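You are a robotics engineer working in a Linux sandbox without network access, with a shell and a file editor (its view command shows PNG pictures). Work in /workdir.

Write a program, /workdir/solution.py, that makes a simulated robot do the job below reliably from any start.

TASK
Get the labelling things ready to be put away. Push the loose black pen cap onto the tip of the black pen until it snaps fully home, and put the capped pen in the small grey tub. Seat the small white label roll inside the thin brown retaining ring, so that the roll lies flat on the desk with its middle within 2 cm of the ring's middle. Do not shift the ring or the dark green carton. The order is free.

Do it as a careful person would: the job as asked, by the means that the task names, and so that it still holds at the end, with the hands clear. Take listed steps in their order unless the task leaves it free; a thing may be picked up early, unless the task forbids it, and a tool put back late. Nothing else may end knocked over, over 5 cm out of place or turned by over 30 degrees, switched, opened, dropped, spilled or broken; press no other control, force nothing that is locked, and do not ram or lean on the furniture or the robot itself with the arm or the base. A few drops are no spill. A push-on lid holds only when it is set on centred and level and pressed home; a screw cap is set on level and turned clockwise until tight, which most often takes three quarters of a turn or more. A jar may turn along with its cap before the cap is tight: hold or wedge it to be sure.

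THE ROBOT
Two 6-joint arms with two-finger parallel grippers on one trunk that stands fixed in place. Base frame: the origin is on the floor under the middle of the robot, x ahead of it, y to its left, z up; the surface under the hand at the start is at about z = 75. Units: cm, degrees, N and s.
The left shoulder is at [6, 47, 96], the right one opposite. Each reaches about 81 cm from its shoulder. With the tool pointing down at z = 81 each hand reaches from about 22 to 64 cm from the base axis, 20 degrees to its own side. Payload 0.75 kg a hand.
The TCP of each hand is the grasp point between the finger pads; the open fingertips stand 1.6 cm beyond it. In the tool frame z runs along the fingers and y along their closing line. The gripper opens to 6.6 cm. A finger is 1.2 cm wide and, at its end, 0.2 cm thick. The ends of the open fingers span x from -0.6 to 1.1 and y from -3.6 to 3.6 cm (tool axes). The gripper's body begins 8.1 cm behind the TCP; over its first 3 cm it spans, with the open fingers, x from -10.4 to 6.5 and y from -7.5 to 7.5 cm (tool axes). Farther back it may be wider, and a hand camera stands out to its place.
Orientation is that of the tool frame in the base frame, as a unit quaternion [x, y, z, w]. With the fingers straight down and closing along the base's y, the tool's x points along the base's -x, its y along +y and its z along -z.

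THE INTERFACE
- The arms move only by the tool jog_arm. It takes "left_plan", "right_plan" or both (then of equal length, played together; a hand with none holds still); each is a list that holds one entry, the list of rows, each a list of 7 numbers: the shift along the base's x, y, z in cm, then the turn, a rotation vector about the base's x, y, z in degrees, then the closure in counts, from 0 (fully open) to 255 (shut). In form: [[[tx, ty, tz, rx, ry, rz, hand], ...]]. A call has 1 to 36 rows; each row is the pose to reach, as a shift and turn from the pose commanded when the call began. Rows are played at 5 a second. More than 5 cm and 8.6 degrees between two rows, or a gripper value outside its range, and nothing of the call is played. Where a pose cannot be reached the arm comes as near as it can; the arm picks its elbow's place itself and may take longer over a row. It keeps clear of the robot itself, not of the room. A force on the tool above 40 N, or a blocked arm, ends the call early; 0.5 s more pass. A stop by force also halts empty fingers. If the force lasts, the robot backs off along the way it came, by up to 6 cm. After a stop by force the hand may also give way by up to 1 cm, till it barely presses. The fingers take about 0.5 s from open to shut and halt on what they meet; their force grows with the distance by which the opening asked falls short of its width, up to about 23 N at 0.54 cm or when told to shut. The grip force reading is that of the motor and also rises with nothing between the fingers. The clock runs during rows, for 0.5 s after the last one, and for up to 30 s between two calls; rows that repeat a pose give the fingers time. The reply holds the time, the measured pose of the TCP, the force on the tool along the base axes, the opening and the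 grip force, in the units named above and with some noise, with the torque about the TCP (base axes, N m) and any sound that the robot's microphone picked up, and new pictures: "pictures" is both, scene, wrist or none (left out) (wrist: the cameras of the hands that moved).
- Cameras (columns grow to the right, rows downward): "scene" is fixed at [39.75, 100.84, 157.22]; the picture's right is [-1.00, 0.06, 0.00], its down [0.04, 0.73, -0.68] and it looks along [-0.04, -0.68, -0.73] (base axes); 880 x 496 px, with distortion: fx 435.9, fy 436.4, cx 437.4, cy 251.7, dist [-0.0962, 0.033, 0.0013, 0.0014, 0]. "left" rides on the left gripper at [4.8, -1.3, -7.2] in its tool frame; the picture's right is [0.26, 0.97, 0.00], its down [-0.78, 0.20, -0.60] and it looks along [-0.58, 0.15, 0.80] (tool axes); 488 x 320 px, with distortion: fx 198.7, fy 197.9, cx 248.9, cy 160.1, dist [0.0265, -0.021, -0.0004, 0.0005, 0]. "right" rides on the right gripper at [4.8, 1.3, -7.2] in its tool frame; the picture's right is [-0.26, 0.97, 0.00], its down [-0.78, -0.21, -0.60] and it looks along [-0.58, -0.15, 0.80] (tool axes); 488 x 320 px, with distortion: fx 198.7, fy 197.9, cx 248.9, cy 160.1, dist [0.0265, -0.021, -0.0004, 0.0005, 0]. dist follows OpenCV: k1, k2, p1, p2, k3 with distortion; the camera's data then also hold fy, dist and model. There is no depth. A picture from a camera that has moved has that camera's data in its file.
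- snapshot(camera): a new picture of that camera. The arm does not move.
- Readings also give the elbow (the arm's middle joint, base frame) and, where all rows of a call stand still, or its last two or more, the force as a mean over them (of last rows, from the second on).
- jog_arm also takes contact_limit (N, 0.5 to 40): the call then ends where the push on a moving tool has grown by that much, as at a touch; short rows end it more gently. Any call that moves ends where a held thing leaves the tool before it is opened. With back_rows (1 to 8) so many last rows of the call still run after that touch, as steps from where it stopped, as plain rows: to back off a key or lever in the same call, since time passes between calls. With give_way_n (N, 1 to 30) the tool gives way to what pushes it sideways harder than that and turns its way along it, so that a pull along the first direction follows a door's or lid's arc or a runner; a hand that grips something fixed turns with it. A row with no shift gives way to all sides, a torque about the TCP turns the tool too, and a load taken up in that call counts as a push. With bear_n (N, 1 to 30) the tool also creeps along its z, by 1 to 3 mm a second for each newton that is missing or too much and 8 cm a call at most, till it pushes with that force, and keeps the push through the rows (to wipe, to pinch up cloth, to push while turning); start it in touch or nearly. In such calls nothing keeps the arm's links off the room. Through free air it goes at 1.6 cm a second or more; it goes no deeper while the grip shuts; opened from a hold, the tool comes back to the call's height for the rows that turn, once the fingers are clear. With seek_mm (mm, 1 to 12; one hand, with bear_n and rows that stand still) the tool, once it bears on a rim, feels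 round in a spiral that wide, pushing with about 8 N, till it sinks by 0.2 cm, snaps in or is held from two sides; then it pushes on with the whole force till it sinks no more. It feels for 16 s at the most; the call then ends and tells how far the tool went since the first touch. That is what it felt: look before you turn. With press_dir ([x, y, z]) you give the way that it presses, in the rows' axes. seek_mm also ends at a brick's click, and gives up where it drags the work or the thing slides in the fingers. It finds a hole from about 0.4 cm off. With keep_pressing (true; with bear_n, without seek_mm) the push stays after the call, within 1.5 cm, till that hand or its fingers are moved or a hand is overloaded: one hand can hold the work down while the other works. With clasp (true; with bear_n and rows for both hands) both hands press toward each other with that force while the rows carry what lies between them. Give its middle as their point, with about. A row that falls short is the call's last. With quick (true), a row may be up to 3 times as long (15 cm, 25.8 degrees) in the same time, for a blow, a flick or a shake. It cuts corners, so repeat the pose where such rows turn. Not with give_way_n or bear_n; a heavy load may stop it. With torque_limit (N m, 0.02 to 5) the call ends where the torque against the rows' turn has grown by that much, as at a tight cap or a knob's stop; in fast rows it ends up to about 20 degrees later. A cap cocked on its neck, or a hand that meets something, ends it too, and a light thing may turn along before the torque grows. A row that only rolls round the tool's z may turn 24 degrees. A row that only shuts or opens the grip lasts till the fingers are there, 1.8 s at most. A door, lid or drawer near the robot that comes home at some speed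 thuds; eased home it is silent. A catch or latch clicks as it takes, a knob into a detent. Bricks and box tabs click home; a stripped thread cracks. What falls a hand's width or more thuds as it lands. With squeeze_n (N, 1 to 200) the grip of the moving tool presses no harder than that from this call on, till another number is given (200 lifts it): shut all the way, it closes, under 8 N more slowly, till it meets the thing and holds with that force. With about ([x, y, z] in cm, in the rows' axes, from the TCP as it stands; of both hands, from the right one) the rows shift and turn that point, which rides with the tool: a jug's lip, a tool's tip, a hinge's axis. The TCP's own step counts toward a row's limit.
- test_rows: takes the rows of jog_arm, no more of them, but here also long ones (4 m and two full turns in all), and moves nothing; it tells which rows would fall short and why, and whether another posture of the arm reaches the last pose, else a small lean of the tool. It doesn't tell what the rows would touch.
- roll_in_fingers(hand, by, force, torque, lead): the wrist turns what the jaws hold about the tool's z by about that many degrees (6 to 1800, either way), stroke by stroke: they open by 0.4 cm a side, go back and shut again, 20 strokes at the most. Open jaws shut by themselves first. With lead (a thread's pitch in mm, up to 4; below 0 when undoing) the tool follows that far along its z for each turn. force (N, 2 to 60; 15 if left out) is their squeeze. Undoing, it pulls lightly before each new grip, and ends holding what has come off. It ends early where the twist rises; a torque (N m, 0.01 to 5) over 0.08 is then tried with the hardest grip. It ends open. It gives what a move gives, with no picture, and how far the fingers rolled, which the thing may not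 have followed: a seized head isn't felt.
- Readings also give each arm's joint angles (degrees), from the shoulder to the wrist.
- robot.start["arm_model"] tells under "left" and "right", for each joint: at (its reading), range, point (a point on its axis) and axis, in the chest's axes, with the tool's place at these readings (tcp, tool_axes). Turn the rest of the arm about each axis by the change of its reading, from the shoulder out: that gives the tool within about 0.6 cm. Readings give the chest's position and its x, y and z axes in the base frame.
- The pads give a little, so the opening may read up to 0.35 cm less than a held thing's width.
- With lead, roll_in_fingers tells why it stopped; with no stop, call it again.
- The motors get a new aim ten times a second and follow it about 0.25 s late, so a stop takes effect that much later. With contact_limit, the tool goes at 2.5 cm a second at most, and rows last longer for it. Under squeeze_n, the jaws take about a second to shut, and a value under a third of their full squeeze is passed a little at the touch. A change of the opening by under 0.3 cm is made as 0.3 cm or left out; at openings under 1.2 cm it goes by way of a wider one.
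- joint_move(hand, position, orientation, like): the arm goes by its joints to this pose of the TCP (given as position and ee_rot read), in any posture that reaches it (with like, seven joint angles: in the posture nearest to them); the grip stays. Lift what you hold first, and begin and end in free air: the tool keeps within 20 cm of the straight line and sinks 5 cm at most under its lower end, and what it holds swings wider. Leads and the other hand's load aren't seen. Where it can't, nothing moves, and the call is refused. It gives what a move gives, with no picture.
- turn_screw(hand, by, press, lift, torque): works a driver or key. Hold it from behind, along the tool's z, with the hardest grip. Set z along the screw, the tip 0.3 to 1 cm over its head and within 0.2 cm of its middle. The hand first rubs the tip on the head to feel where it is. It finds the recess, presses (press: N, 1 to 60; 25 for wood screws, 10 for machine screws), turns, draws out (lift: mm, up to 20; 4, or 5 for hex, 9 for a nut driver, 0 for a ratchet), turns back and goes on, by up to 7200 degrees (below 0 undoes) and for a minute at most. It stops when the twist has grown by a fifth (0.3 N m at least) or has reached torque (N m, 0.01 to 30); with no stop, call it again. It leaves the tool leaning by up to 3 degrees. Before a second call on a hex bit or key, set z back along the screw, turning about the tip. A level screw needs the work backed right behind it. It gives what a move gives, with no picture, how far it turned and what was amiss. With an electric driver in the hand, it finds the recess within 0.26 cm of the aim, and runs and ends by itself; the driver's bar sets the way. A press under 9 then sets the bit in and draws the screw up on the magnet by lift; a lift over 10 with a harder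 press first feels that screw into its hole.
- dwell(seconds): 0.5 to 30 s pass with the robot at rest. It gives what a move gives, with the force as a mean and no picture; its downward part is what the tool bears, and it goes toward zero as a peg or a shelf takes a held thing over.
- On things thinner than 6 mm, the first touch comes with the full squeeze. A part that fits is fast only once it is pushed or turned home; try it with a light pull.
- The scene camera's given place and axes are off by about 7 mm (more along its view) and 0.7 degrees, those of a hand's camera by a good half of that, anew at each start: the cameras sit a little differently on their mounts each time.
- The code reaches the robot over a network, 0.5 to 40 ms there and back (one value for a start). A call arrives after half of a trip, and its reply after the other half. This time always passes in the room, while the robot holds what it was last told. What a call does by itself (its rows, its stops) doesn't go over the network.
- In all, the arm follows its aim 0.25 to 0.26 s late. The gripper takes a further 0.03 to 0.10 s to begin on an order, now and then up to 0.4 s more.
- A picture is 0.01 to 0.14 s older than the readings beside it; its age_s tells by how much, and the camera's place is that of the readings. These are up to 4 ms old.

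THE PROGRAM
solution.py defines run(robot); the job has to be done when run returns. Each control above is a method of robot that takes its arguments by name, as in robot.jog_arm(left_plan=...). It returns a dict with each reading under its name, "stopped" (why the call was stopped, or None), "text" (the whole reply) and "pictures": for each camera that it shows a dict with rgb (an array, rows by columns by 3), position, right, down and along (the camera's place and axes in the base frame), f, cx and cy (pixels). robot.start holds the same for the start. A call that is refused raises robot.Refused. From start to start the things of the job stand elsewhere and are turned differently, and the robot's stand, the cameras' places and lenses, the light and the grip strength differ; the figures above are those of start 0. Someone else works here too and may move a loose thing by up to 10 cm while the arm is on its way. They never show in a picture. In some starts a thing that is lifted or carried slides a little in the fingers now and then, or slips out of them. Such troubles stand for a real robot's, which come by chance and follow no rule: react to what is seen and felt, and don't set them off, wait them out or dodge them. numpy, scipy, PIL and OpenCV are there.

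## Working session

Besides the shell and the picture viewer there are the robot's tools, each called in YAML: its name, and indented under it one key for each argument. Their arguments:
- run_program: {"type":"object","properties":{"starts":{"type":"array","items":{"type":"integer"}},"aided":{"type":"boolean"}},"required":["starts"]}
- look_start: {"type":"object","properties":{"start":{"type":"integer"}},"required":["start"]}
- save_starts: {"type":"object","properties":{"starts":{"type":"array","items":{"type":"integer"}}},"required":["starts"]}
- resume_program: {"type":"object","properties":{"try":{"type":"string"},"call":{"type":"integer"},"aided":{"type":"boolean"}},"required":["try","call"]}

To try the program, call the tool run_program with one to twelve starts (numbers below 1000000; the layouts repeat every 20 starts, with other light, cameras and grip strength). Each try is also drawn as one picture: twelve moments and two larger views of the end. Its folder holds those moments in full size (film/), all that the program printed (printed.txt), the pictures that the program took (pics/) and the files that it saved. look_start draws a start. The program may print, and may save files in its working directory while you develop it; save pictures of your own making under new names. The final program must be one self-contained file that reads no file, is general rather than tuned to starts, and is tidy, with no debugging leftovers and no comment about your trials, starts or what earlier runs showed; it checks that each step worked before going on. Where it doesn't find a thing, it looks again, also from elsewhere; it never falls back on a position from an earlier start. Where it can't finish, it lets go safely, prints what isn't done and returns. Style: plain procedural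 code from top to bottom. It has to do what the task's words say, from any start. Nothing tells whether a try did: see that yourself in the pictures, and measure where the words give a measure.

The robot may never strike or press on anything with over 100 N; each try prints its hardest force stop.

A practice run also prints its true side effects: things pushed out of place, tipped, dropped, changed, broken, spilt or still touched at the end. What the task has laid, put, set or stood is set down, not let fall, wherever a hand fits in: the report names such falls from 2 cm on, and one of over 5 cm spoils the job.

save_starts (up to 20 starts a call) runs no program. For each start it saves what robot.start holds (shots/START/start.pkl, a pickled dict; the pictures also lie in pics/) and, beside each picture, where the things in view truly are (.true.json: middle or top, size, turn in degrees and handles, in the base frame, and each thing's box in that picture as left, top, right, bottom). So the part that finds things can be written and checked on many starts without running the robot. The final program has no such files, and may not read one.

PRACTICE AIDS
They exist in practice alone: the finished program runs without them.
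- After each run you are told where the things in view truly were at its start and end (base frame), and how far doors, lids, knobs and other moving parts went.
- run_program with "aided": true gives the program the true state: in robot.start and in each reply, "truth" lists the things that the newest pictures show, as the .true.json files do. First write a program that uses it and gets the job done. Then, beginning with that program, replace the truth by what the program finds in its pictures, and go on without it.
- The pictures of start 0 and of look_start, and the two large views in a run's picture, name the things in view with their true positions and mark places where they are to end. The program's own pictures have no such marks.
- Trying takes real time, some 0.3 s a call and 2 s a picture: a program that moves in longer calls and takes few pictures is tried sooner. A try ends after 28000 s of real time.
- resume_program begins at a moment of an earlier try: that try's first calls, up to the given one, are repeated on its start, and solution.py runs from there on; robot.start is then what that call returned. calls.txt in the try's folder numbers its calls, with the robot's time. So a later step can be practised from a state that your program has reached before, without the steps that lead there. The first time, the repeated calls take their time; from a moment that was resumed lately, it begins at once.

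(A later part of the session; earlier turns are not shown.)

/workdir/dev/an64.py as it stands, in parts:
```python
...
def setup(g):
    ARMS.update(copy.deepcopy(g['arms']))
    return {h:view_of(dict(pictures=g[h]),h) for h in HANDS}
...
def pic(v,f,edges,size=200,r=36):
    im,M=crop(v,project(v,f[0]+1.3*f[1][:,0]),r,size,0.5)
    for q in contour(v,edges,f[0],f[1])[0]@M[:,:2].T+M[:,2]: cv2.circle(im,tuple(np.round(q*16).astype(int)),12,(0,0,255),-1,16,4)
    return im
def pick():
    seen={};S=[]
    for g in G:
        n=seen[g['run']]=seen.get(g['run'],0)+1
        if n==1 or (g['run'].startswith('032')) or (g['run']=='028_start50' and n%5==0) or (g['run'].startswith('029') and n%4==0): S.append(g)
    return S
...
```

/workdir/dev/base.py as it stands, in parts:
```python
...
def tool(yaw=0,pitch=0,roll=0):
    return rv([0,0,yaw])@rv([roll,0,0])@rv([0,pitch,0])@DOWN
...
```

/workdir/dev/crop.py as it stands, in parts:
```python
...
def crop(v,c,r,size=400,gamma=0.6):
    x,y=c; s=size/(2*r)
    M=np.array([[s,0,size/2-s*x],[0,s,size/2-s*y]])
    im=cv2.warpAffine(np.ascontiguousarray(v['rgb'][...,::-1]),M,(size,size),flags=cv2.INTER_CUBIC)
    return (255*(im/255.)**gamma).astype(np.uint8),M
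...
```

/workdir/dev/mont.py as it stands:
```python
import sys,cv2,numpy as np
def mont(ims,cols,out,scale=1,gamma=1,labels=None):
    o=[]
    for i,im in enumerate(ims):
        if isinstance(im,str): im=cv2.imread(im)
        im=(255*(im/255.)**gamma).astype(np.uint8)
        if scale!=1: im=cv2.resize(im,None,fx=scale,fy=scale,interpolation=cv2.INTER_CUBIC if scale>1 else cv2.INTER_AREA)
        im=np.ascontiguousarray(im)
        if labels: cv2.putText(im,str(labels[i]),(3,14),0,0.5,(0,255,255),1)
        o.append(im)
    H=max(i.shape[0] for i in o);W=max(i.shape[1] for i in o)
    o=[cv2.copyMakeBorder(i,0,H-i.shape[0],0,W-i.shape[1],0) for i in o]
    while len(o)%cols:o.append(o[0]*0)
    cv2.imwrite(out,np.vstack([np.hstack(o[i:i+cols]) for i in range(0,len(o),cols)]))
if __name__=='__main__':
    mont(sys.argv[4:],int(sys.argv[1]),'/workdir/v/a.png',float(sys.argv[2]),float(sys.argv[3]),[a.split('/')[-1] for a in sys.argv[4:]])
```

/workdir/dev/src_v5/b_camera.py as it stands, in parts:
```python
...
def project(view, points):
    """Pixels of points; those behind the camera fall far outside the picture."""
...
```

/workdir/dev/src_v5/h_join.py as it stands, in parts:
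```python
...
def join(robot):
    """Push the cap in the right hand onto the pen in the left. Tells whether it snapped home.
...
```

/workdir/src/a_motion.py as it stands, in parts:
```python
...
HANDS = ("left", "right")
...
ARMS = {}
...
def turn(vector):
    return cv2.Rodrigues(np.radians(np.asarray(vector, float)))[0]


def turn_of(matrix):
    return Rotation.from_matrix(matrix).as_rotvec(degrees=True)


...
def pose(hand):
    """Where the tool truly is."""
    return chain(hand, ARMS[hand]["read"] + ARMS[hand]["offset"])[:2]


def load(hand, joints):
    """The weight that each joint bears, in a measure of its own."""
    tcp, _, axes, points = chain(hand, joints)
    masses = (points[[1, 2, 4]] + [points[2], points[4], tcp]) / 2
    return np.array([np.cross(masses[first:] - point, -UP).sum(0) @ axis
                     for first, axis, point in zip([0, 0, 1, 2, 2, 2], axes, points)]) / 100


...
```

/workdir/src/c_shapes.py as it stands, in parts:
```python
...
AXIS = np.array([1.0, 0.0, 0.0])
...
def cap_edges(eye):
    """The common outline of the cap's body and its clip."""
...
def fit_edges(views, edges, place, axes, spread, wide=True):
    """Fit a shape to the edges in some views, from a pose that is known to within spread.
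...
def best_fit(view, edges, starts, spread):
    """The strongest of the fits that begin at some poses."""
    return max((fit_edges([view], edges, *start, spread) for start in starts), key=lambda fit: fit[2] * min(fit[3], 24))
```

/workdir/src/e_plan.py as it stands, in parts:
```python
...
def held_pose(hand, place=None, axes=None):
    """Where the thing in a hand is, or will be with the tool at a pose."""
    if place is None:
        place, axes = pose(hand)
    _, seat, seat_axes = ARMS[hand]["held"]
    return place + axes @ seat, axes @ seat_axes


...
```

View /workdir/v/a.png

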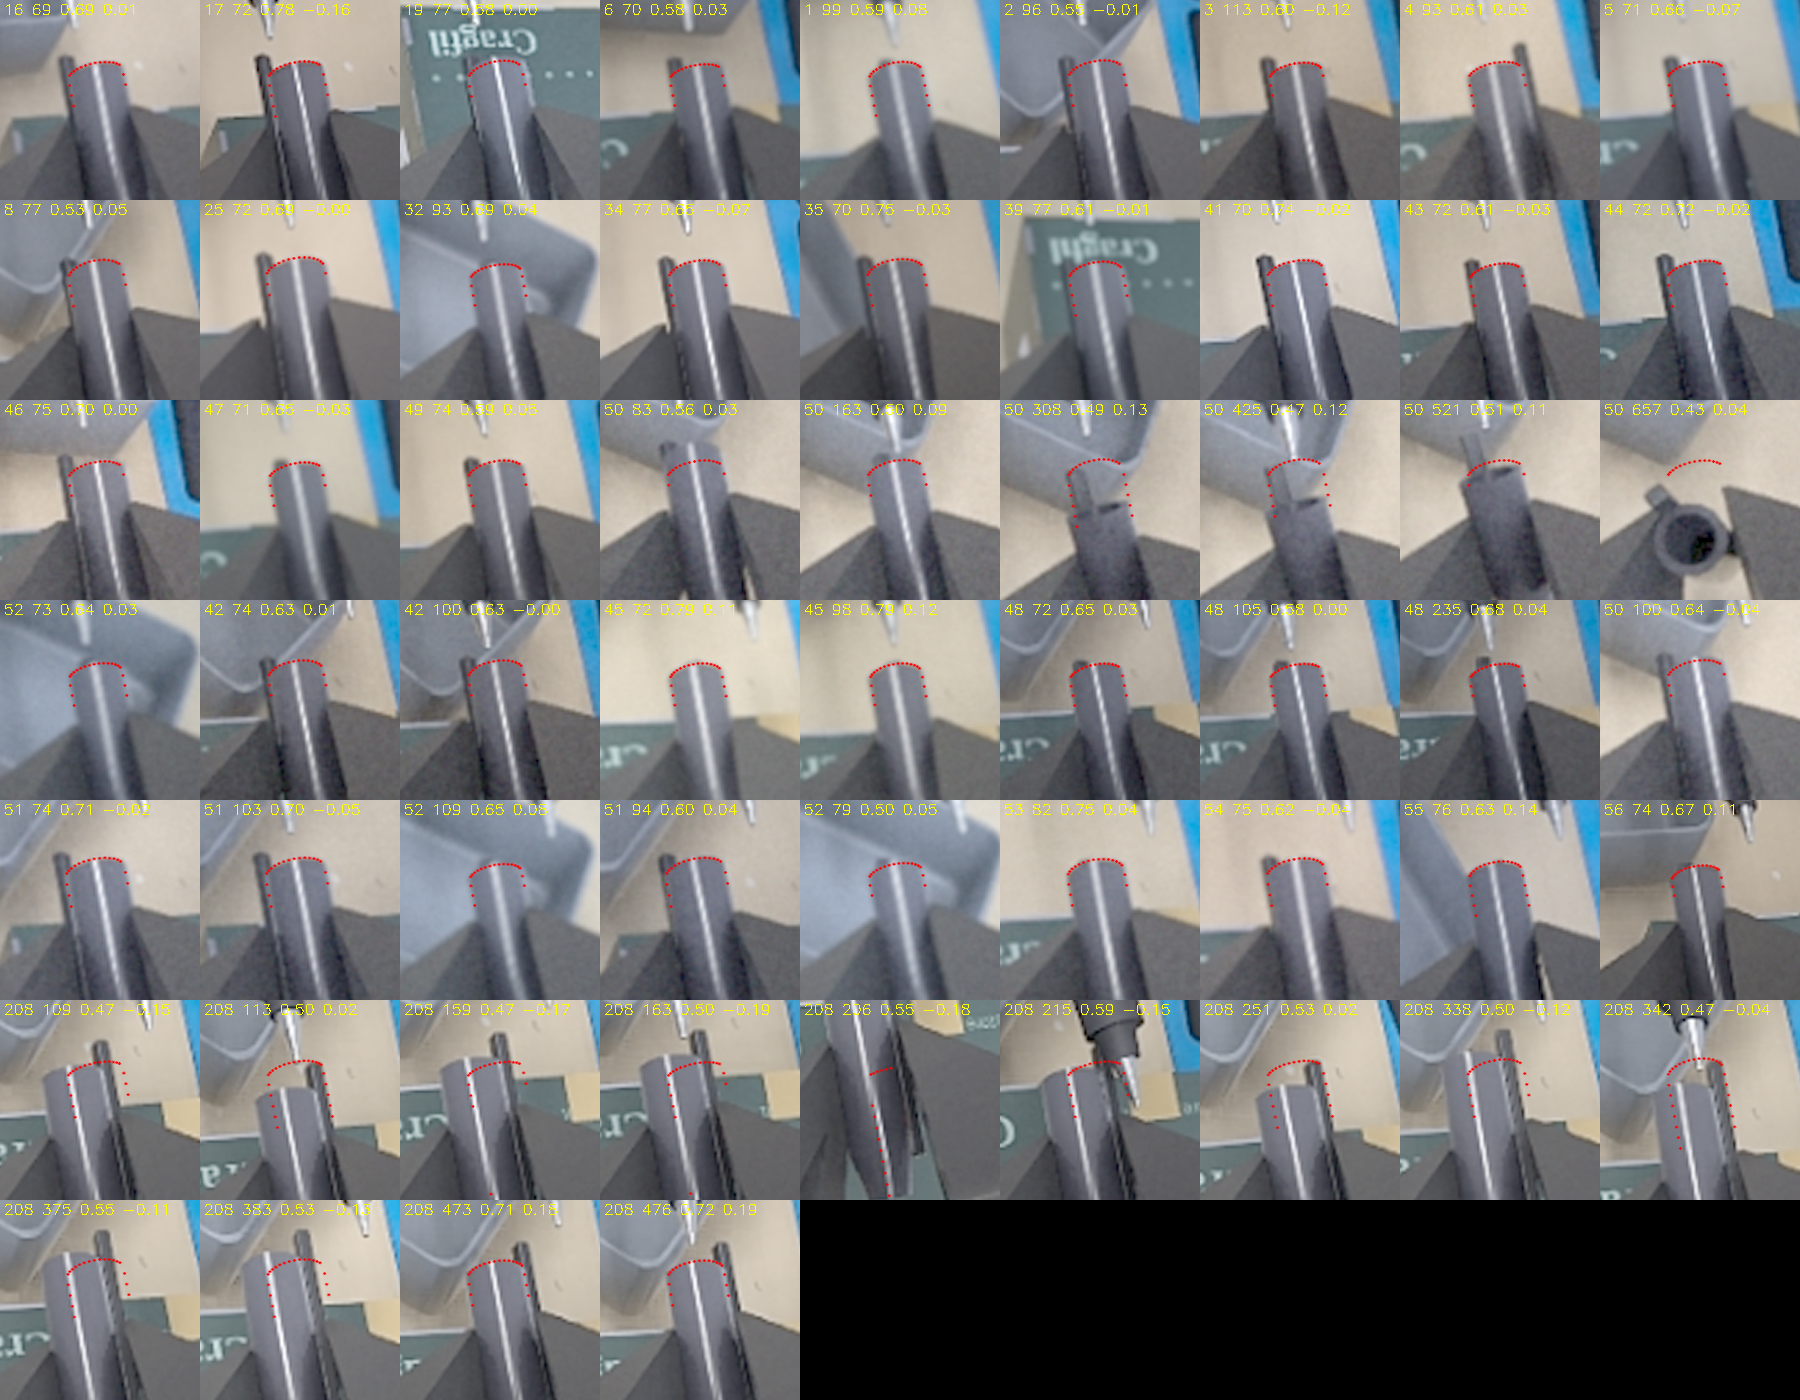

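```bash
cd /workdir/dev; cat > an65.py <<'E'
from an64 import *
import an64
S=pick()
def var(V,opening,sy,ys,yaw=1.0):
    v=dict(V['right'])
    if opening: v['soft']=cv2.morphologyEx(v['soft'],cv2.MORPH_OPEN,np.ones((5,5),np.uint8))
    (tcp, tool), (_, seat, seat_axes) = pose('right'), ARMS['right']["taken"]
    slid = [(tcp + tool @ (seat + seat_axes @ [x,y,0]), tool @ seat_axes) for x in (0, -0.8, 0.8) for y in ys]
    f=best_fit(v, shell_edges, slid, [0.3, sy, 0.02, 0, 0.1, yaw])
    d=(f[0]+1.8*f[1][:,0]-slid[0][0])@slid[0][1]-[1.8,0,0]
    return '%.2f x%+.2f y%+.2f'%(f[2],d[0],d[1])
for g in S:
    V=setup(g)
    print('%-14s %3d gap %.2f'%(g['run'],g['call'],ARMS['right']['gap']),' | '.join(var(V,*a) for a in [(0,0.08,(0,)),(0,0.15,(0,)),(1,0.08,(0,)),(1,0.15,(0,)),(1,0.08,(0,-0.2,0.2))]))
E
python3 an65.py
```

```text
024_start16     69 gap 1.09 0.69 x-0.08 y+0.01 | 0.69 x-0.09 y+0.01 | 0.72 x-0.09 y+0.01 | 0.72 x-0.09 y+0.01 | 0.72 x-0.09 y+0.01
024_start17     72 gap 1.13 0.78 x+0.00 y-0.15 | 0.74 x+0.01 y-0.16 | 0.71 x+0.01 y-0.14 | 0.65 x+0.01 y-0.15 | 0.71 x+0.01 y-0.14
024_start19     77 gap 1.06 0.58 x-0.00 y+0.01 | 0.58 x-0.01 y+0.01 | 0.48 x-0.00 y+0.01 | 0.48 x-0.00 y+0.01 | 0.50 x+0.00 y+0.03
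024_start6      70 gap 1.08 0.58 x+0.02 y+0.03 | 0.58 x+0.02 y+0.03 | 0.61 x+0.00 y+0.03 | 0.61 x+0.00 y+0.04 | 0.63 x+0.01 y+0.07
025_start1      99 gap 0.90 0.59 x+0.25 y+0.09 | 0.59 x+0.25 y+0.09 | 0.62 x+0.24 y+0.09 | 0.62 x+0.24 y+0.09 | 0.62 x+0.24 y+0.09
025_start2      96 gap 1.12 0.55 x+0.06 y-0.01 | 0.59 x+0.06 y-0.02 | 0.58 x+0.02 y-0.01 | 0.58 x+0.02 y-0.01 | 0.58 x+0.02 y-0.01
025_start3     113 gap 1.08 0.60 x-0.05 y-0.13 | 0.67 x-0.04 y-0.13 | 0.58 x-0.04 y-0.11 | 0.58 x-0.04 y-0.13 | 0.63 x-0.05 y-0.14
025_start4      93 gap 1.10 0.61 x-0.01 y+0.03 | 0.61 x-0.01 y+0.03 | 0.65 x-0.02 y+0.03 | 0.64 x-0.02 y+0.03 | 0.65 x-0.02 y+0.03
025_start5      71 gap 1.10 0.66 x+0.04 y-0.06 | 0.68 x+0.04 y-0.08 | 0.70 x+0.04 y-0.05 | 0.69 x+0.03 y-0.07 | 0.70 x+0.04 y-0.05
025_start8      77 gap 1.09 0.53 x+0.14 y+0.05 | 0.54 x+0.11 y+0.05 | 0.45 x+0.17 y+0.06 | 0.44 x+0.00 y+0.06 | 0.45 x+0.17 y+0.06
026_start25     72 gap 1.12 0.69 x-0.08 y-0.01 | 0.69 x-0.08 y-0.01 | 0.62 x-0.09 y-0.00 | 0.63 x-0.09 y-0.00 | 0.62 x-0.09 y-0.00
026_start32     93 gap 0.88 0.69 x+0.11 y+0.04 | 0.69 x+0.11 y+0.04 | 0.56 x+0.12 y+0.03 | 0.57 x+0.12 y+0.04 | 0.56 x+0.12 y+0.03
026_start34     77 gap 1.13 0.65 x+0.03 y-0.08 | 0.63 x+0.03 y-0.09 | 0.59 x+0.03 y-0.08 | 0.59 x+0.03 y-0.08 | 0.66 x-0.00 y-0.12
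026_start35     70 gap 1.12 0.75 x-0.05 y-0.02 | 0.75 x-0.05 y-0.02 | 0.73 x-0.04 y-0.01 | 0.73 x-0.04 y-0.01 | 0.75 x-0.03 y+0.01
026_start39     77 gap 1.10 0.61 x-0.01 y-0.01 | 0.61 x-0.01 y-0.01 | 0.44 x+0.11 y+0.00 | 0.44 x+0.11 y+0.00 | 0.58 x+0.75 y-0.35
028_start41     70 gap 1.10 0.74 x+0.02 y-0.02 | 0.74 x+0.01 y-0.02 | 0.76 x+0.01 y-0.01 | 0.76 x+0.01 y-0.01 | 0.76 x+0.01 y-0.01
028_start43     72 gap 1.09 0.61 x-0.04 y-0.03 | 0.62 x-0.05 y-0.06 | 0.67 x-0.05 y-0.04 | 0.68 x-0.06 y-0.05 | 0.67 x-0.05 y-0.07
028_start44     72 gap 1.11 0.72 x-0.01 y-0.02 | 0.72 x-0.01 y-0.02 | 0.72 x-0.00 y-0.01 | 0.72 x-0.00 y-0.01 | 0.72 x-0.00 y-0.01
028_start46     75 gap 1.13 0.70 x-0.06 y+0.01 | 0.70 x-0.06 y+0.01 | 0.58 x-0.07 y+0.01 | 0.58 x-0.07 y+0.02 | 0.58 x-0.07 y+0.01
028_start47     71 gap 0.91 0.65 x-0.03 y-0.03 | 0.64 x-0.03 y-0.03 | 0.70 x-0.01 y-0.03 | 0.70 x-0.01 y-0.03 | 0.70 x-0.02 y-0.04
028_start49     74 gap 1.06 0.59 x+0.16 y+0.06 | 0.59 x+0.16 y+0.07 | 0.57 x+0.15 y+0.06 | 0.57 x+0.16 y+0.07 | 0.57 x+0.16 y+0.09
028_start50     83 gap 1.05 0.56 x-0.17 y+0.04 | 0.56 x-0.17 y+0.04 | 0.47 x+0.02 y+0.04 | 0.49 x+0.02 y+0.05 | 0.49 x+0.03 y+0.06
028_start50    163 gap 0.88 0.50 x+0.14 y+0.09 | 0.50 x+0.14 y+0.10 | 0.44 x+0.05 y+0.08 | 0.46 x+0.05 y+0.09 | 0.48 x+0.09 y+0.10
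028_start50    308 gap 0.88 0.49 x+0.66 y+0.14 | 0.48 x+0.67 y+0.15 | 0.40 x+0.68 y+0.13 | 0.40 x+0.70 y+0.15 | 0.40 x+0.68 y+0.13
028_start50    425 gap 0.88 0.47 x+0.52 y+0.13 | 0.49 x+0.53 y+0.16 | 0.39 x+0.56 y+0.14 | 0.45 x+0.57 y+0.17 | 0.43 x-0.18 y+0.19
028_start50    521 gap 0.86 0.51 x-0.07 y+0.13 | 0.54 x-0.07 y+0.18 | 0.46 x-0.19 y+0.07 | 0.49 x-0.04 y+0.28 | 0.50 x-0.05 y+0.27
028_start50    657 gap 0.88 0.43 x-0.30 y+0.04 | 0.43 x-0.31 y+0.05 | 0.32 x-0.17 y-0.01 | 0.34 x-0.17 y-0.02 | 0.32 x-0.17 y-0.01
028_start52     73 gap 0.89 0.64 x+0.10 y+0.03 | 0.64 x+0.10 y+0.03 | 0.50 x+0.10 y+0.03 | 0.50 x+0.10 y+0.03 | 0.51 x+0.08 y+0.06
029_start42     74 gap 1.11 0.63 x-0.08 y+0.02 | 0.65 x+0.34 y-0.44 | 0.62 x-0.09 y+0.03 | 0.62 x-0.09 y+0.03 | 0.62 x-0.09 y+0.03
029_start42    100 gap 1.11 0.63 x-0.08 y+0.00 | 0.63 x-0.08 y+0.00 | 0.61 x-0.08 y+0.01 | 0.61 x-0.08 y+0.01 | 0.61 x-0.08 y+0.01
029_start45     72 gap 0.93 0.79 x+0.12 y+0.13 | 0.79 x+0.12 y+0.13 | 0.84 x+0.11 y+0.13 | 0.84 x+0.11 y+0.13 | 0.84 x+0.11 y+0.14
029_start45     98 gap 0.93 0.79 x+0.11 y+0.14 | 0.79 x+0.12 y+0.15 | 0.83 x+0.10 y+0.14 | 0.83 x+0.10 y+0.15 | 0.81 x+0.10 y+0.15
029_start48     72 gap 0.94 0.65 x-0.03 y+0.02 | 0.65 x-0.03 y+0.03 | 0.70 x-0.04 y+0.02 | 0.70 x-0.04 y+0.02 | 0.70 x-0.04 y+0.02
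029_start48    105 gap 0.90 0.58 x-0.01 y+0.00 | 0.58 x-0.01 y+0.00 | 0.65 x-0.02 y-0.00 | 0.65 x-0.02 y-0.00 | 0.69 x-0.02 y-0.01
029_start48    235 gap 0.90 0.68 x-0.01 y+0.04 | 0.68 x-0.01 y+0.05 | 0.71 x-0.02 y+0.04 | 0.71 x-0.02 y+0.05 | 0.71 x-0.02 y+0.04
029_start50    100 gap 1.11 0.64 x-0.04 y-0.03 | 0.66 x-0.03 y-0.04 | 0.64 x-0.03 y-0.04 | 0.65 x-0.03 y-0.05 | 0.64 x-0.03 y-0.04
029_start51     74 gap 1.12 0.71 x-0.08 y-0.02 | 0.71 x-0.08 y-0.02 | 0.72 x-0.07 y-0.00 | 0.72 x-0.07 y+0.00 | 0.72 x-0.07 y-0.00
029_start51    103 gap 1.12 0.70 x-0.07 y-0.05 | 0.70 x-0.07 y-0.05 | 0.68 x-0.06 y-0.02 | 0.69 x-0.06 y-0.03 | 0.68 x-0.06 y-0.02
029_start52    109 gap 0.89 0.65 x+0.03 y+0.08 | 0.65 x+0.03 y+0.09 | 0.47 x+0.02 y+0.09 | 0.48 x+0.01 y+0.09 | 0.47 x+0.02 y+0.09
030_start51     94 gap 1.07 0.60 x-0.03 y+0.04 | 0.60 x-0.02 y+0.04 | 0.63 x-0.03 y+0.05 | 0.63 x-0.02 y+0.05 | 0.63 x-0.03 y+0.05
030_start52     79 gap 0.89 0.50 x+0.00 y+0.06 | 0.50 x+0.00 y+0.06 | 0.40 x-0.02 y+0.06 | 0.40 x-0.02 y+0.06 | 0.46 x-0.03 y+0.10
030_start53     82 gap 0.90 0.75 x+0.12 y+0.03 | 0.75 x+0.12 y+0.03 | 0.76 x+0.12 y+0.03 | 0.76 x+0.11 y+0.03 | 0.76 x+0.12 y+0.03
030_start54     75 gap 1.09 0.62 x-0.04 y-0.04 | 0.62 x-0.04 y-0.04 | 0.66 x-0.04 y-0.03 | 0.65 x-0.05 y-0.04 | 0.66 x-0.04 y-0.03
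030_start55     76 gap 0.92 0.63 x+0.26 y+0.15 | 0.62 x+0.26 y+0.17 | 0.60 x+0.24 y+0.15 | 0.60 x+0.24 y+0.16 | 0.60 x+0.24 y+0.16
030_start56     74 gap 0.90 0.67 x+0.16 y+0.13 | 0.63 x+0.16 y+0.13 | 0.65 x+0.15 y+0.12 | 0.62 x+0.15 y+0.13 | 0.65 x+0.15 y+0.12
032_start208   109 gap 1.08 0.47 x+0.25 y-0.14 | 0.49 x-0.91 y-0.22 | 0.43 x+0.71 y+0.03 | 0.42 x+0.71 y+0.03 | 0.43 x+0.70 y+0.02
032_start208   113 gap 1.08 0.50 x+0.70 y+0.03 | 0.49 x+0.70 y+0.03 | 0.51 x+0.70 y+0.03 | 0.51 x+0.70 y+0.04 | 0.51 x+0.70 y+0.03
032_start208   159 gap 1.08 0.47 x+0.11 y-0.16 | 0.54 x+0.29 y-0.16 | 0.43 x+0.29 y+0.16 | 0.43 x+0.30 y+0.17 | 0.43 x+0.29 y+0.16
032_start208   163 gap 1.08 0.50 x+0.08 y-0.18 | 0.54 x+0.31 y-0.18 | 0.40 x+0.31 y+0.13 | 0.44 x+0.72 y-0.01 | 0.41 x+0.33 y+0.23
032_start208   206 gap 1.08 0.55 x-1.44 y-0.21 | 0.58 x+0.27 y-0.18 | 0.45 x+0.28 y+0.15 | 0.43 x+0.28 y+0.16 | 0.45 x+0.28 y+0.15
032_start208   215 gap 1.08 0.59 x+0.30 y-0.14 | 0.62 x+0.25 y-0.22 | 0.43 x+0.30 y+0.18 | 0.44 x+0.30 y+0.20 | 0.45 x-1.21 y-0.34
032_start208   251 gap 1.08 0.53 x+0.69 y+0.03 | 0.53 x+0.64 y-0.14 | 0.47 x+0.71 y+0.04 | 0.47 x+0.71 y+0.04 | 0.47 x+0.71 y+0.04
032_start208   338 gap 1.12 0.50 x-0.00 y-0.12 | 0.48 x-0.00 y-0.12 | 0.35 x+0.62 y-0.01 | 0.35 x+0.62 y-0.01 | 0.42 x-0.01 y+0.22
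032_start208   342 gap 1.12 0.47 x+0.62 y-0.03 | 0.49 x+0.01 y-0.13 | 0.37 x+0.62 y-0.02 | 0.37 x+0.62 y-0.02 | 0.43 x+0.25 y+0.21
032_start208   375 gap 1.12 0.55 x+0.02 y-0.10 | 0.56 x+0.03 y-0.10 | 0.37 x+0.65 y+0.03 | 0.38 x+0.65 y+0.03 | 0.45 x+0.24 y+0.24
032_start208   383 gap 1.12 0.53 x+0.01 y-0.12 | 0.55 x+0.00 y-0.12 | 0.39 x+0.63 y+0.01 | 0.39 x+0.63 y+0.01 | 0.44 x-0.00 y+0.21
032_start208   473 gap 1.08 0.71 x+0.18 y+0.16 | 0.69 x+0.18 y+0.17 | 0.55 x+0.16 y+0.12 | 0.57 x+0.17 y+0.13 | 0.62 x+0.17 y+0.15
032_start208   476 gap 1.08 0.72 x+0.19 y+0.17 | 0.70 x+0.19 y+0.19 | 0.45 x+0.17 y+0.01 | 0.60 x+0.17 y+0.15 | 0.64 x+0.18 y+0.17
```

```bash
cd /workdir/dev; cat > an66.py <<'E'
from an64 import *
import time
S=pick()
def clipped(eye): return cap_edges(eye)
def var(V,opening,sy):
    v=dict(V['right'])
    if opening: v['soft']=cv2.morphologyEx(v['soft'],cv2.MORPH_OPEN,np.ones((opening,opening),np.uint8))
    (tcp, tool), (_, seat, seat_axes) = pose('right'), ARMS['right']["taken"]
    p0,a0=tcp+tool@seat,tool@seat_axes
    F=[(fit_edges([v],clipped,p0+a0[:,0]*x,a0@turn(AXIS*r),[0.3, sy, 0.02, 12, 0.1, 1.0]),r) for x in (0, -0.8, 0.8) for r in range(0,360,30)]
    F.sort(key=lambda t:-t[0][2]*min(t[0][3],24))
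    D=[(f[0]+1.8*f[1][:,0]-p0)@a0-[1.8,0,0] for f,r in F]
    f,d=F[0][0],D[0]
    rival=max([F[k][0][2]*min(F[k][0][3],24)/24 for k in range(len(F)) if abs(D[k][1]-d[1])>0.15 or abs(D[k][0]-d[0])>0.3] or [0])
    return f,'%.2f/%.2f x%+.2f y%+.2f r%4d'%(f[2],rival,d[0],d[1],turn_of(a0.T@f[1])[0])
ims=[];lab=[]
t=time.time()
for g in S:
    V=setup(g)
    R=[var(V,*a) for a in [(0,0.12),(4,0.12)]]
    print('%-14s %3d gap %.2f'%(g['run'],g['call'],ARMS['right']['gap']),' | '.join(r[1] for r in R))
    ims.append(pic(V['right'],R[1][0],clipped)); lab.append('%s %d %.2f'%(g['run'].split('start')[1],g['call'],R[1][0][2]))
mont(ims,9,'/workdir/v/a.png',labels=lab); print((time.time()-t)/len(S)/2)
E
python3 an66.py
```

```text
024_start16     69 gap 1.09 0.70/0.44 x-0.09 y+0.00 r  48 | 0.73/0.39 x-0.15 y-0.04 r  48
024_start17     72 gap 1.13 0.79/0.54 x-0.04 y-0.17 r -22 | 0.78/0.61 x-0.02 y-0.20 r  38
024_start19     77 gap 1.06 0.78/0.50 x-0.00 y-0.09 r -25 | 0.78/0.47 x-0.07 y-0.14 r -34
024_start6      70 gap 1.08 0.61/0.46 x-0.02 y+0.01 r  67 | 0.64/0.48 x-0.06 y-0.00 r  67
025_start1      99 gap 0.90 0.68/0.29 x+0.07 y+0.02 r -93 | 0.71/0.00 x+0.05 y+0.01 r -96
025_start2      96 gap 1.12 0.60/0.44 x+0.01 y-0.01 r -89 | 0.55/0.43 x-0.06 y-0.07 r -27
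025_start3     113 gap 1.08 0.73/0.59 x-0.07 y-0.13 r -29 | 0.73/0.60 x-0.15 y-0.17 r -31
025_start4      93 gap 1.10 0.67/0.49 x+0.01 y+0.06 r 150 | 0.69/0.51 x-0.04 y-0.00 r -80
025_start5      71 gap 1.10 0.72/0.00 x+0.03 y-0.13 r -30 | 0.71/0.60 x-0.03 y-0.16 r -30
025_start8      77 gap 1.09 0.60/0.35 x+0.03 y+0.02 r -88 | 0.60/0.42 x-0.06 y-0.00 r -89
026_start25     72 gap 1.12 0.71/0.41 x-0.08 y-0.00 r  53 | 0.66/0.37 x-0.13 y-0.02 r  55
026_start32     93 gap 0.88 0.70/0.50 x+0.09 y+0.01 r -82 | 0.62/0.43 x+0.05 y-0.00 r -83
026_start34     77 gap 1.13 0.74/0.54 x-0.01 y-0.11 r -25 | 0.73/0.57 x-0.10 y-0.15 r -26
026_start35     70 gap 1.12 0.73/0.40 x-0.04 y-0.05 r  47 | 0.74/0.42 x-0.09 y-0.07 r  49
026_start39     77 gap 1.10 0.66/0.60 x+0.04 y-0.06 r -60 | 0.62/0.54 x+0.01 y-0.07 r -25
028_start41     70 gap 1.10 0.77/0.63 x-0.00 y-0.04 r -25 | 0.76/0.63 x-0.08 y-0.08 r -26
028_start43     72 gap 1.09 0.73/0.00 x-0.07 y-0.01 r -90 | 0.73/0.55 x-0.15 y-0.11 r -34
028_start44     72 gap 1.11 0.74/0.41 x-0.01 y-0.04 r -14 | 0.74/0.38 x-0.05 y-0.06 r  46
028_start46     75 gap 1.13 0.72/0.46 x-0.06 y-0.03 r  -8 | 0.63/0.41 x-0.13 y-0.01 r -90
028_start47     71 gap 0.91 0.67/0.00 x-0.03 y-0.01 r -86 | 0.70/0.33 x-0.08 y-0.02 r -88
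028_start49     74 gap 1.06 0.70/0.34 x+0.07 y+0.02 r -85 | 0.72/0.00 x+0.00 y+0.00 r -84
028_start50     83 gap 1.05 0.64/0.46 x+0.01 y+0.01 r -86 | 0.59/0.48 x-0.04 y-0.00 r -85
028_start50    163 gap 0.88 0.63/0.59 x+0.06 y+0.07 r-118 | 0.57/0.45 x-0.02 y+0.01 r -80
028_start50    308 gap 0.88 0.56/0.50 x-0.42 y+0.11 r  52 | 0.55/0.42 x-0.41 y+0.06 r  34
028_start50    425 gap 0.88 0.48/0.47 x-0.11 y-0.01 r-100 | 0.45/0.43 x+0.42 y+0.07 r-116
028_start50    521 gap 0.86 0.70/0.59 x-0.05 y+0.14 r -54 | 0.61/0.42 x-0.08 y+0.15 r -53
028_start50    657 gap 0.88 0.43/0.40 x-0.31 y+0.11 r   1 | 0.37/0.33 x-0.35 y+0.03 r-120
028_start52     73 gap 0.89 0.63/0.41 x+0.07 y+0.01 r -82 | 0.59/0.44 x-0.00 y-0.01 r -84
029_start42     74 gap 1.11 0.62/0.62 x-0.08 y+0.01 r -73 | 0.61/0.26 x-0.14 y-0.01 r-119
029_start42    100 gap 1.11 0.63/0.43 x-0.08 y-0.00 r -74 | 0.61/0.43 x-0.13 y-0.01 r 100
029_start45     72 gap 0.93 0.79/0.00 x+0.05 y+0.09 r-116 | 0.80/0.34 x+0.08 y+0.10 r -37
029_start45     98 gap 0.93 0.78/0.00 x+0.04 y+0.10 r-116 | 0.81/0.00 x+0.02 y+0.11 r-126
029_start48     72 gap 0.94 0.69/0.37 x-0.09 y+0.01 r -86 | 0.70/0.30 x-0.14 y-0.01 r -84
029_start48    105 gap 0.90 0.67/0.49 x-0.08 y-0.01 r -87 | 0.72/0.40 x-0.11 y-0.06 r -42
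029_start48    235 gap 0.90 0.68/0.49 x-0.03 y+0.04 r  82 | 0.70/0.36 x-0.09 y-0.00 r -84
029_start50    100 gap 1.11 0.72/0.49 x-0.05 y-0.02 r -90 | 0.66/0.39 x-0.11 y-0.10 r -26
029_start51     74 gap 1.12 0.73/0.40 x-0.07 y-0.01 r  49 | 0.74/0.34 x-0.14 y-0.05 r -28
029_start51    103 gap 1.12 0.73/0.47 x-0.04 y-0.05 r  46 | 0.71/0.51 x-0.13 y-0.11 r -20
029_start52    109 gap 0.89 0.68/0.49 x-0.01 y+0.01 r -78 | 0.62/0.41 x-0.08 y+0.01 r -81
030_start51     94 gap 1.07 0.67/0.50 x-0.04 y+0.03 r -32 | 0.70/0.40 x-0.09 y-0.01 r -34
030_start52     79 gap 0.89 0.58/0.41 x-0.02 y-0.04 r -71 | 0.49/0.34 x-0.07 y-0.00 r  98
030_start53     82 gap 0.90 0.81/0.00 x+0.01 y+0.00 r -89 | 0.79/0.00 x+0.07 y-0.00 r -90
030_start54     75 gap 1.09 0.67/0.36 x-0.06 y-0.07 r -33 | 0.70/0.29 x-0.13 y-0.09 r -36
030_start55     76 gap 0.92 0.64/0.38 x+0.16 y+0.12 r-119 | 0.70/0.52 x-0.07 y+0.02 r -93
030_start56     74 gap 0.90 0.61/0.51 x+0.08 y+0.09 r  64 | 0.68/0.41 x+0.10 y+0.09 r -38
032_start208   109 gap 1.08 0.55/0.54 x-0.85 y-0.16 r  66 | 0.56/0.48 x+0.19 y+0.22 r-152
032_start208   113 gap 1.08 0.64/0.53 x+0.25 y+0.26 r-152 | 0.57/0.52 x+0.19 y+0.23 r-152
032_start208   159 gap 1.08 0.58/0.55 x+0.71 y-0.12 r  65 | 0.57/0.48 x+0.21 y+0.21 r-152
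032_start208   163 gap 1.08 0.57/0.56 x+0.39 y-0.14 r-107 | 0.55/0.47 x+0.23 y+0.19 r-152
032_start208   206 gap 1.08 0.59/0.59 x+0.68 y-0.13 r  65 | 0.58/0.49 x+0.19 y+0.20 r-152
032_start208   215 gap 1.08 0.67/0.60 x+0.23 y-0.17 r -44 | 0.50/0.43 x+0.18 y+0.12 r-119
032_start208   251 gap 1.08 0.59/0.55 x+0.70 y-0.11 r  66 | 0.56/0.47 x+0.23 y+0.22 r-150
032_start208   338 gap 1.12 0.58/0.54 x+0.64 y-0.09 r  67 | 0.49/0.46 x-0.10 y-0.02 r 128
032_start208   342 gap 1.12 0.56/0.55 x-0.02 y-0.15 r -46 | 0.49/0.48 x-0.08 y-0.07 r 128
032_start208   375 gap 1.12 0.56/0.53 x+0.01 y-0.06 r 121 | 0.54/0.49 x+0.13 y+0.21 r-149
032_start208   383 gap 1.12 0.55/0.54 x+0.63 y+0.01 r   2 | 0.52/0.50 x-0.07 y+0.20 r-152
032_start208   473 gap 1.08 0.70/0.51 x+0.14 y+0.17 r-142 | 0.61/0.48 x+0.08 y+0.12 r-141
032_start208   476 gap 1.08 0.71/0.53 x+0.14 y+0.18 r-143 | 0.64/0.47 x+0.09 y+0.14 r-141
0.34489351716534844
```

View /workdir/v/a.png

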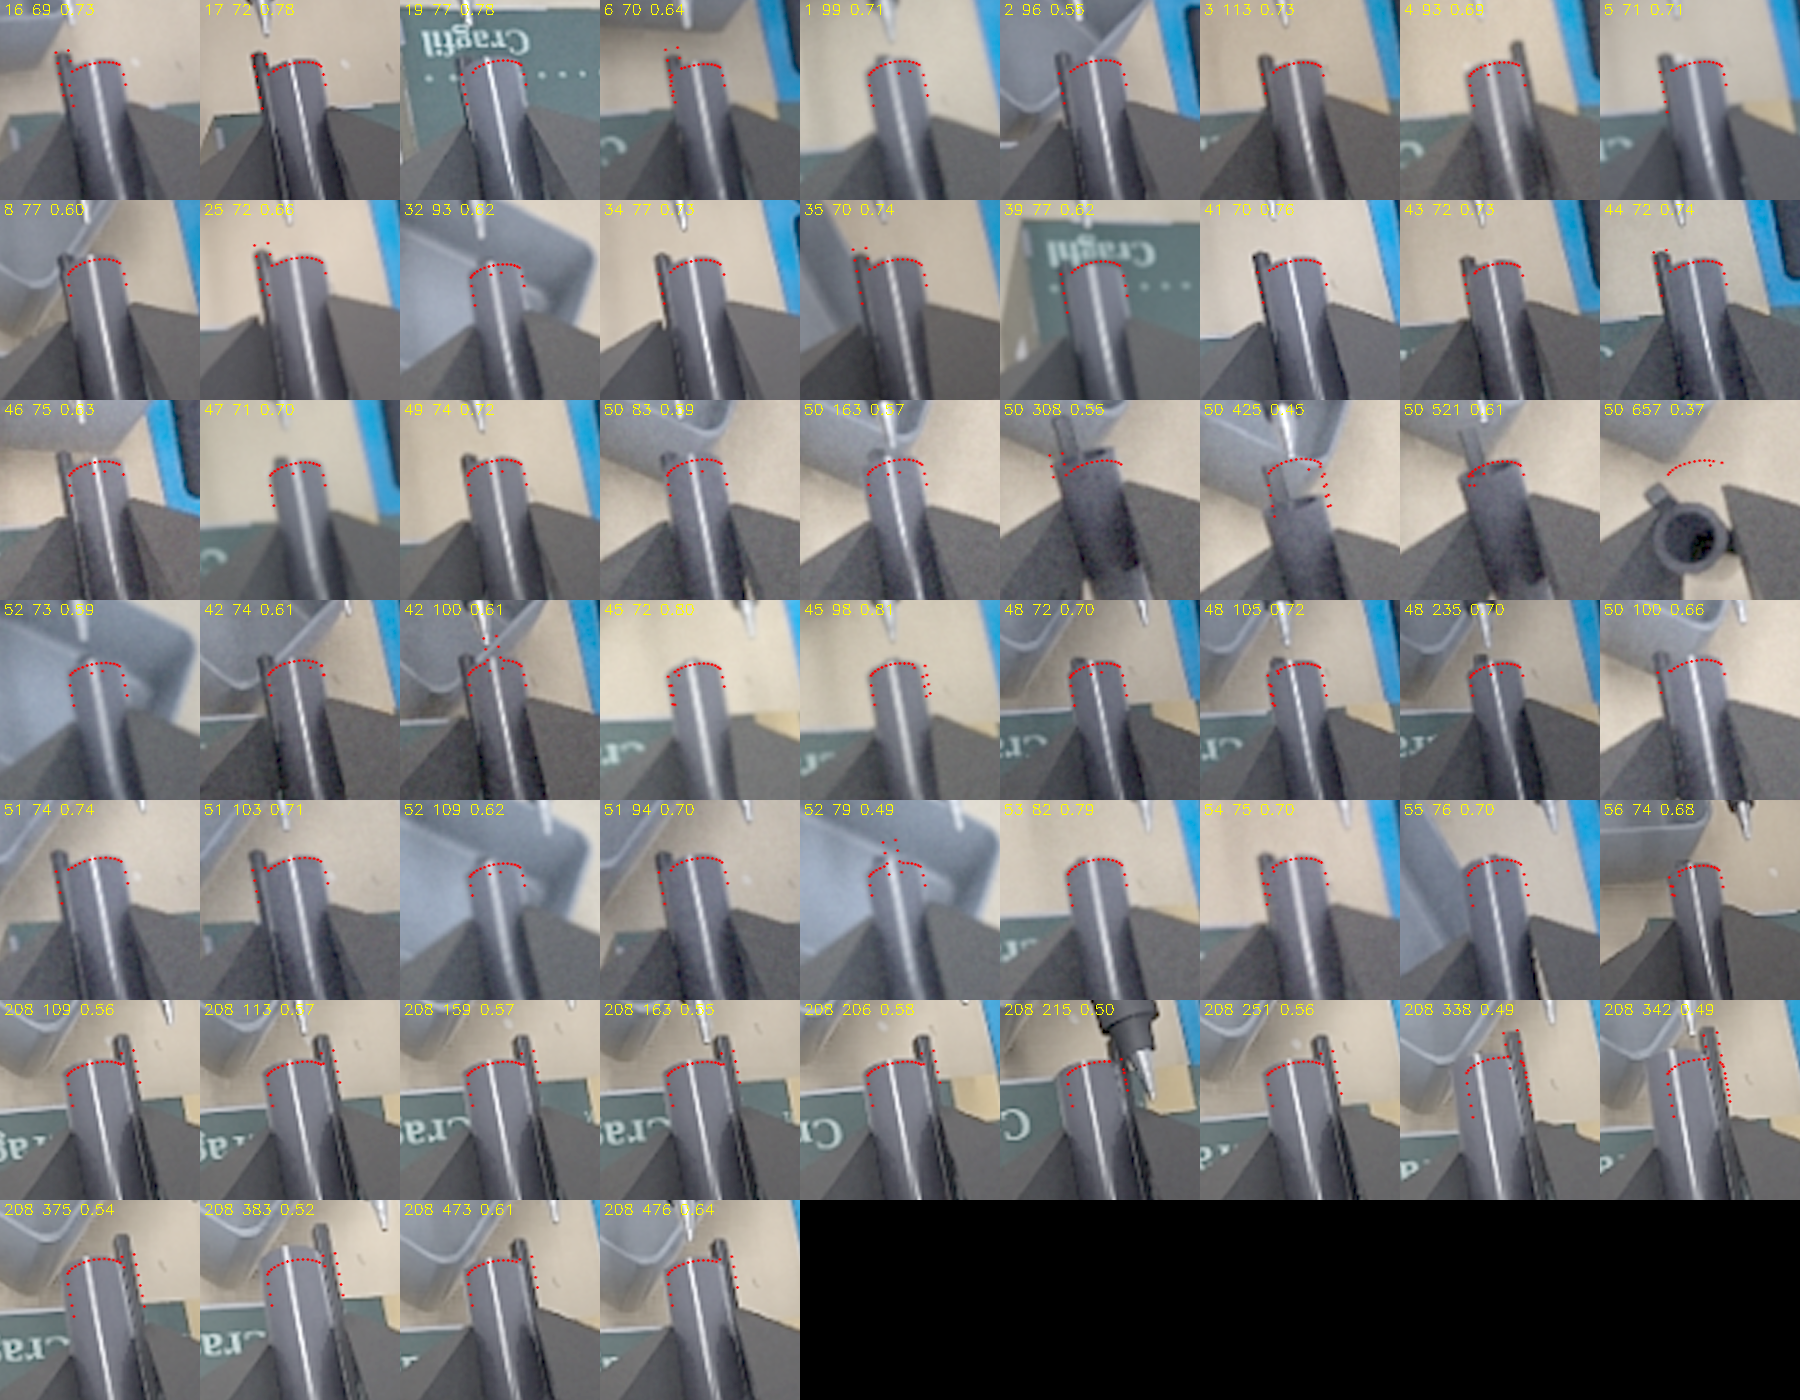

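```bash
cd /workdir/dev; python3 - <<'E'
from ld import *
L=pickle.load(open('/workdir/runs/032_start208/log.pkl','rb'))
for i in (67,71,95,96,97,98,99,104,109,113,159,324,325,326,338,459,460,461,473,476):
    for x in L[i][2].get('truth') or []:
        if x['name']=='pen cap': print(i,L[i][3]['stack'][-3:-1],{k:v for k,v in x.items() if k!='name'})
E
python3 - <<'E'
from an64 import *
ims=[];lab=[]
for g in G:
    if (g['run'],g['call']) in [('032_start208',109),('032_start208',338),('032_start208',473),('030_start55',76),('030_start53',82),('030_start54',75)]:
        V=setup(g); p,a=held_pose('right')
        for h in HANDS:
            im,M=crop(V[h],project(V[h],p+(0.5 if h=='right' else 1.2)*a[:,0]),60 if h=='right' else 45,400,0.5); ims.append(im); lab.append('%s %d %s'%(g['run'],g['call'],h))
mont(ims,4,'/workdir/v/a.png',labels=lab)
E
```

```text
67 ['fetch', 'take'] {'centre': [47.7, -3.4, 85.7], 'size': [1.0, 1.3, 4.2], 'yaw': 0.0, 'tilt': 90, 'foot_top_z': [85.0, 86.5]}
71 ['swing', 'follow'] {'centre': [43.3, -2.9, 93.8], 'size': [1.0, 1.3, 4.2], 'yaw': 2.0, 'tilt': 91, 'foot_top_z': [92.9, 94.6]}
95 ['fetch', 'take'] {'centre': [44.4, -1.7, 85.8], 'size': [1.0, 1.3, 4.2], 'yaw': 138.0, 'tilt': 90, 'foot_top_z': [85.1, 86.5]}
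96 ['take', 'set_gap'] {'centre': [44.2, -1.5, 86.5], 'size': [1.0, 1.3, 4.2], 'yaw': -42.0, 'tilt': 89, 'foot_top_z': [85.7, 87.3]}
97 ['glide', 'follow'] {'centre': [44.4, -1.8, 91.5], 'size': [1.0, 1.3, 4.2], 'yaw': -42.0, 'tilt': 89, 'foot_top_z': [90.7, 92.3]}
98 ['swing', 'follow'] {'centre': [43.0, -2.8, 92.3], 'size': [1.0, 1.3, 4.2], 'yaw': -155.0, 'tilt': 6, 'foot_top_z': [90.1, 94.5]}
99 ['swing', 'follow'] {'centre': [43.0, -3.0, 94.2], 'size': [1.0, 1.3, 4.2], 'yaw': -2.0, 'tilt': 90, 'foot_top_z': [93.6, 94.8]}
104 ['join', 'gauge_rods'] {'centre': [43.0, 0.6, 94.3], 'size': [1.0, 1.3, 4.2], 'yaw': -2.0, 'tilt': 90, 'foot_top_z': [93.7, 94.9]}
109 ['line_up', 'gauge_rods'] {'centre': [43.0, 1.1, 94.3], 'size': [1.0, 1.3, 4.2], 'yaw': -5.0, 'tilt': 90, 'foot_top_z': [93.8, 94.9]}
113 ['line_up', 'gauge_rods'] {'centre': [43.0, 1.1, 94.4], 'size': [1.0, 1.3, 4.2], 'yaw': -5.0, 'tilt': 90, 'foot_top_z': [93.8, 94.9]}
159 ['line_up', 'gauge_rods'] {'centre': [43.1, 1.0, 93.5], 'size': [1.0, 1.3, 4.2], 'yaw': 6.0, 'tilt': 89, 'foot_top_z': [92.9, 94.1]}
324 ['fetch', 'take'] {'centre': [44.7, -1.1, 85.8], 'size': [1.0, 1.3, 4.2], 'yaw': 136.0, 'tilt': 90, 'foot_top_z': [85.1, 86.5]}
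325 ['take', 'set_gap'] {'centre': [44.5, -1.0, 86.4], 'size': [1.0, 1.3, 4.2], 'yaw': -44.0, 'tilt': 90, 'foot_top_z': [85.6, 87.1]}
326 ['glide', 'follow'] {'centre': [44.5, -1.0, 91.4], 'size': [1.0, 1.3, 4.2], 'yaw': -44.0, 'tilt': 89, 'foot_top_z': [90.7, 92.2]}
338 ['line_up', 'gauge_rods'] {'centre': [43.1, 0.9, 94.2], 'size': [1.0, 1.3, 4.2], 'yaw': -159.0, 'tilt': 91, 'foot_top_z': [93.6, 94.8]}
459 ['fetch', 'take'] {'centre': [48.4, -1.7, 85.7], 'size': [1.0, 1.3, 4.2], 'yaw': -74.0, 'tilt': 90, 'foot_top_z': [85.0, 86.5]}
460 ['take', 'set_gap'] {'centre': [48.4, -1.6, 85.8], 'size': [1.0, 1.3, 4.2], 'yaw': -74.0, 'tilt': 90, 'foot_top_z': [85.0, 86.6]}
461 ['glide', 'follow'] {'centre': [48.2, -1.6, 90.8], 'size': [1.0, 1.3, 4.2], 'yaw': -74.0, 'tilt': 90, 'foot_top_z': [90.0, 91.6]}
473 ['line_up', 'gauge_rods'] {'centre': [43.4, 1.2, 94.0], 'size': [1.0, 1.3, 4.2], 'yaw': -7.0, 'tilt': 91, 'foot_top_z': [93.4, 94.7]}
476 ['line_up', 'gauge_rods'] {'centre': [43.4, 1.2, 94.1], 'size': [1.0, 1.3, 4.2], 'yaw': -8.0, 'tilt': 91, 'foot_top_z': [93.4, 94.7]}
```

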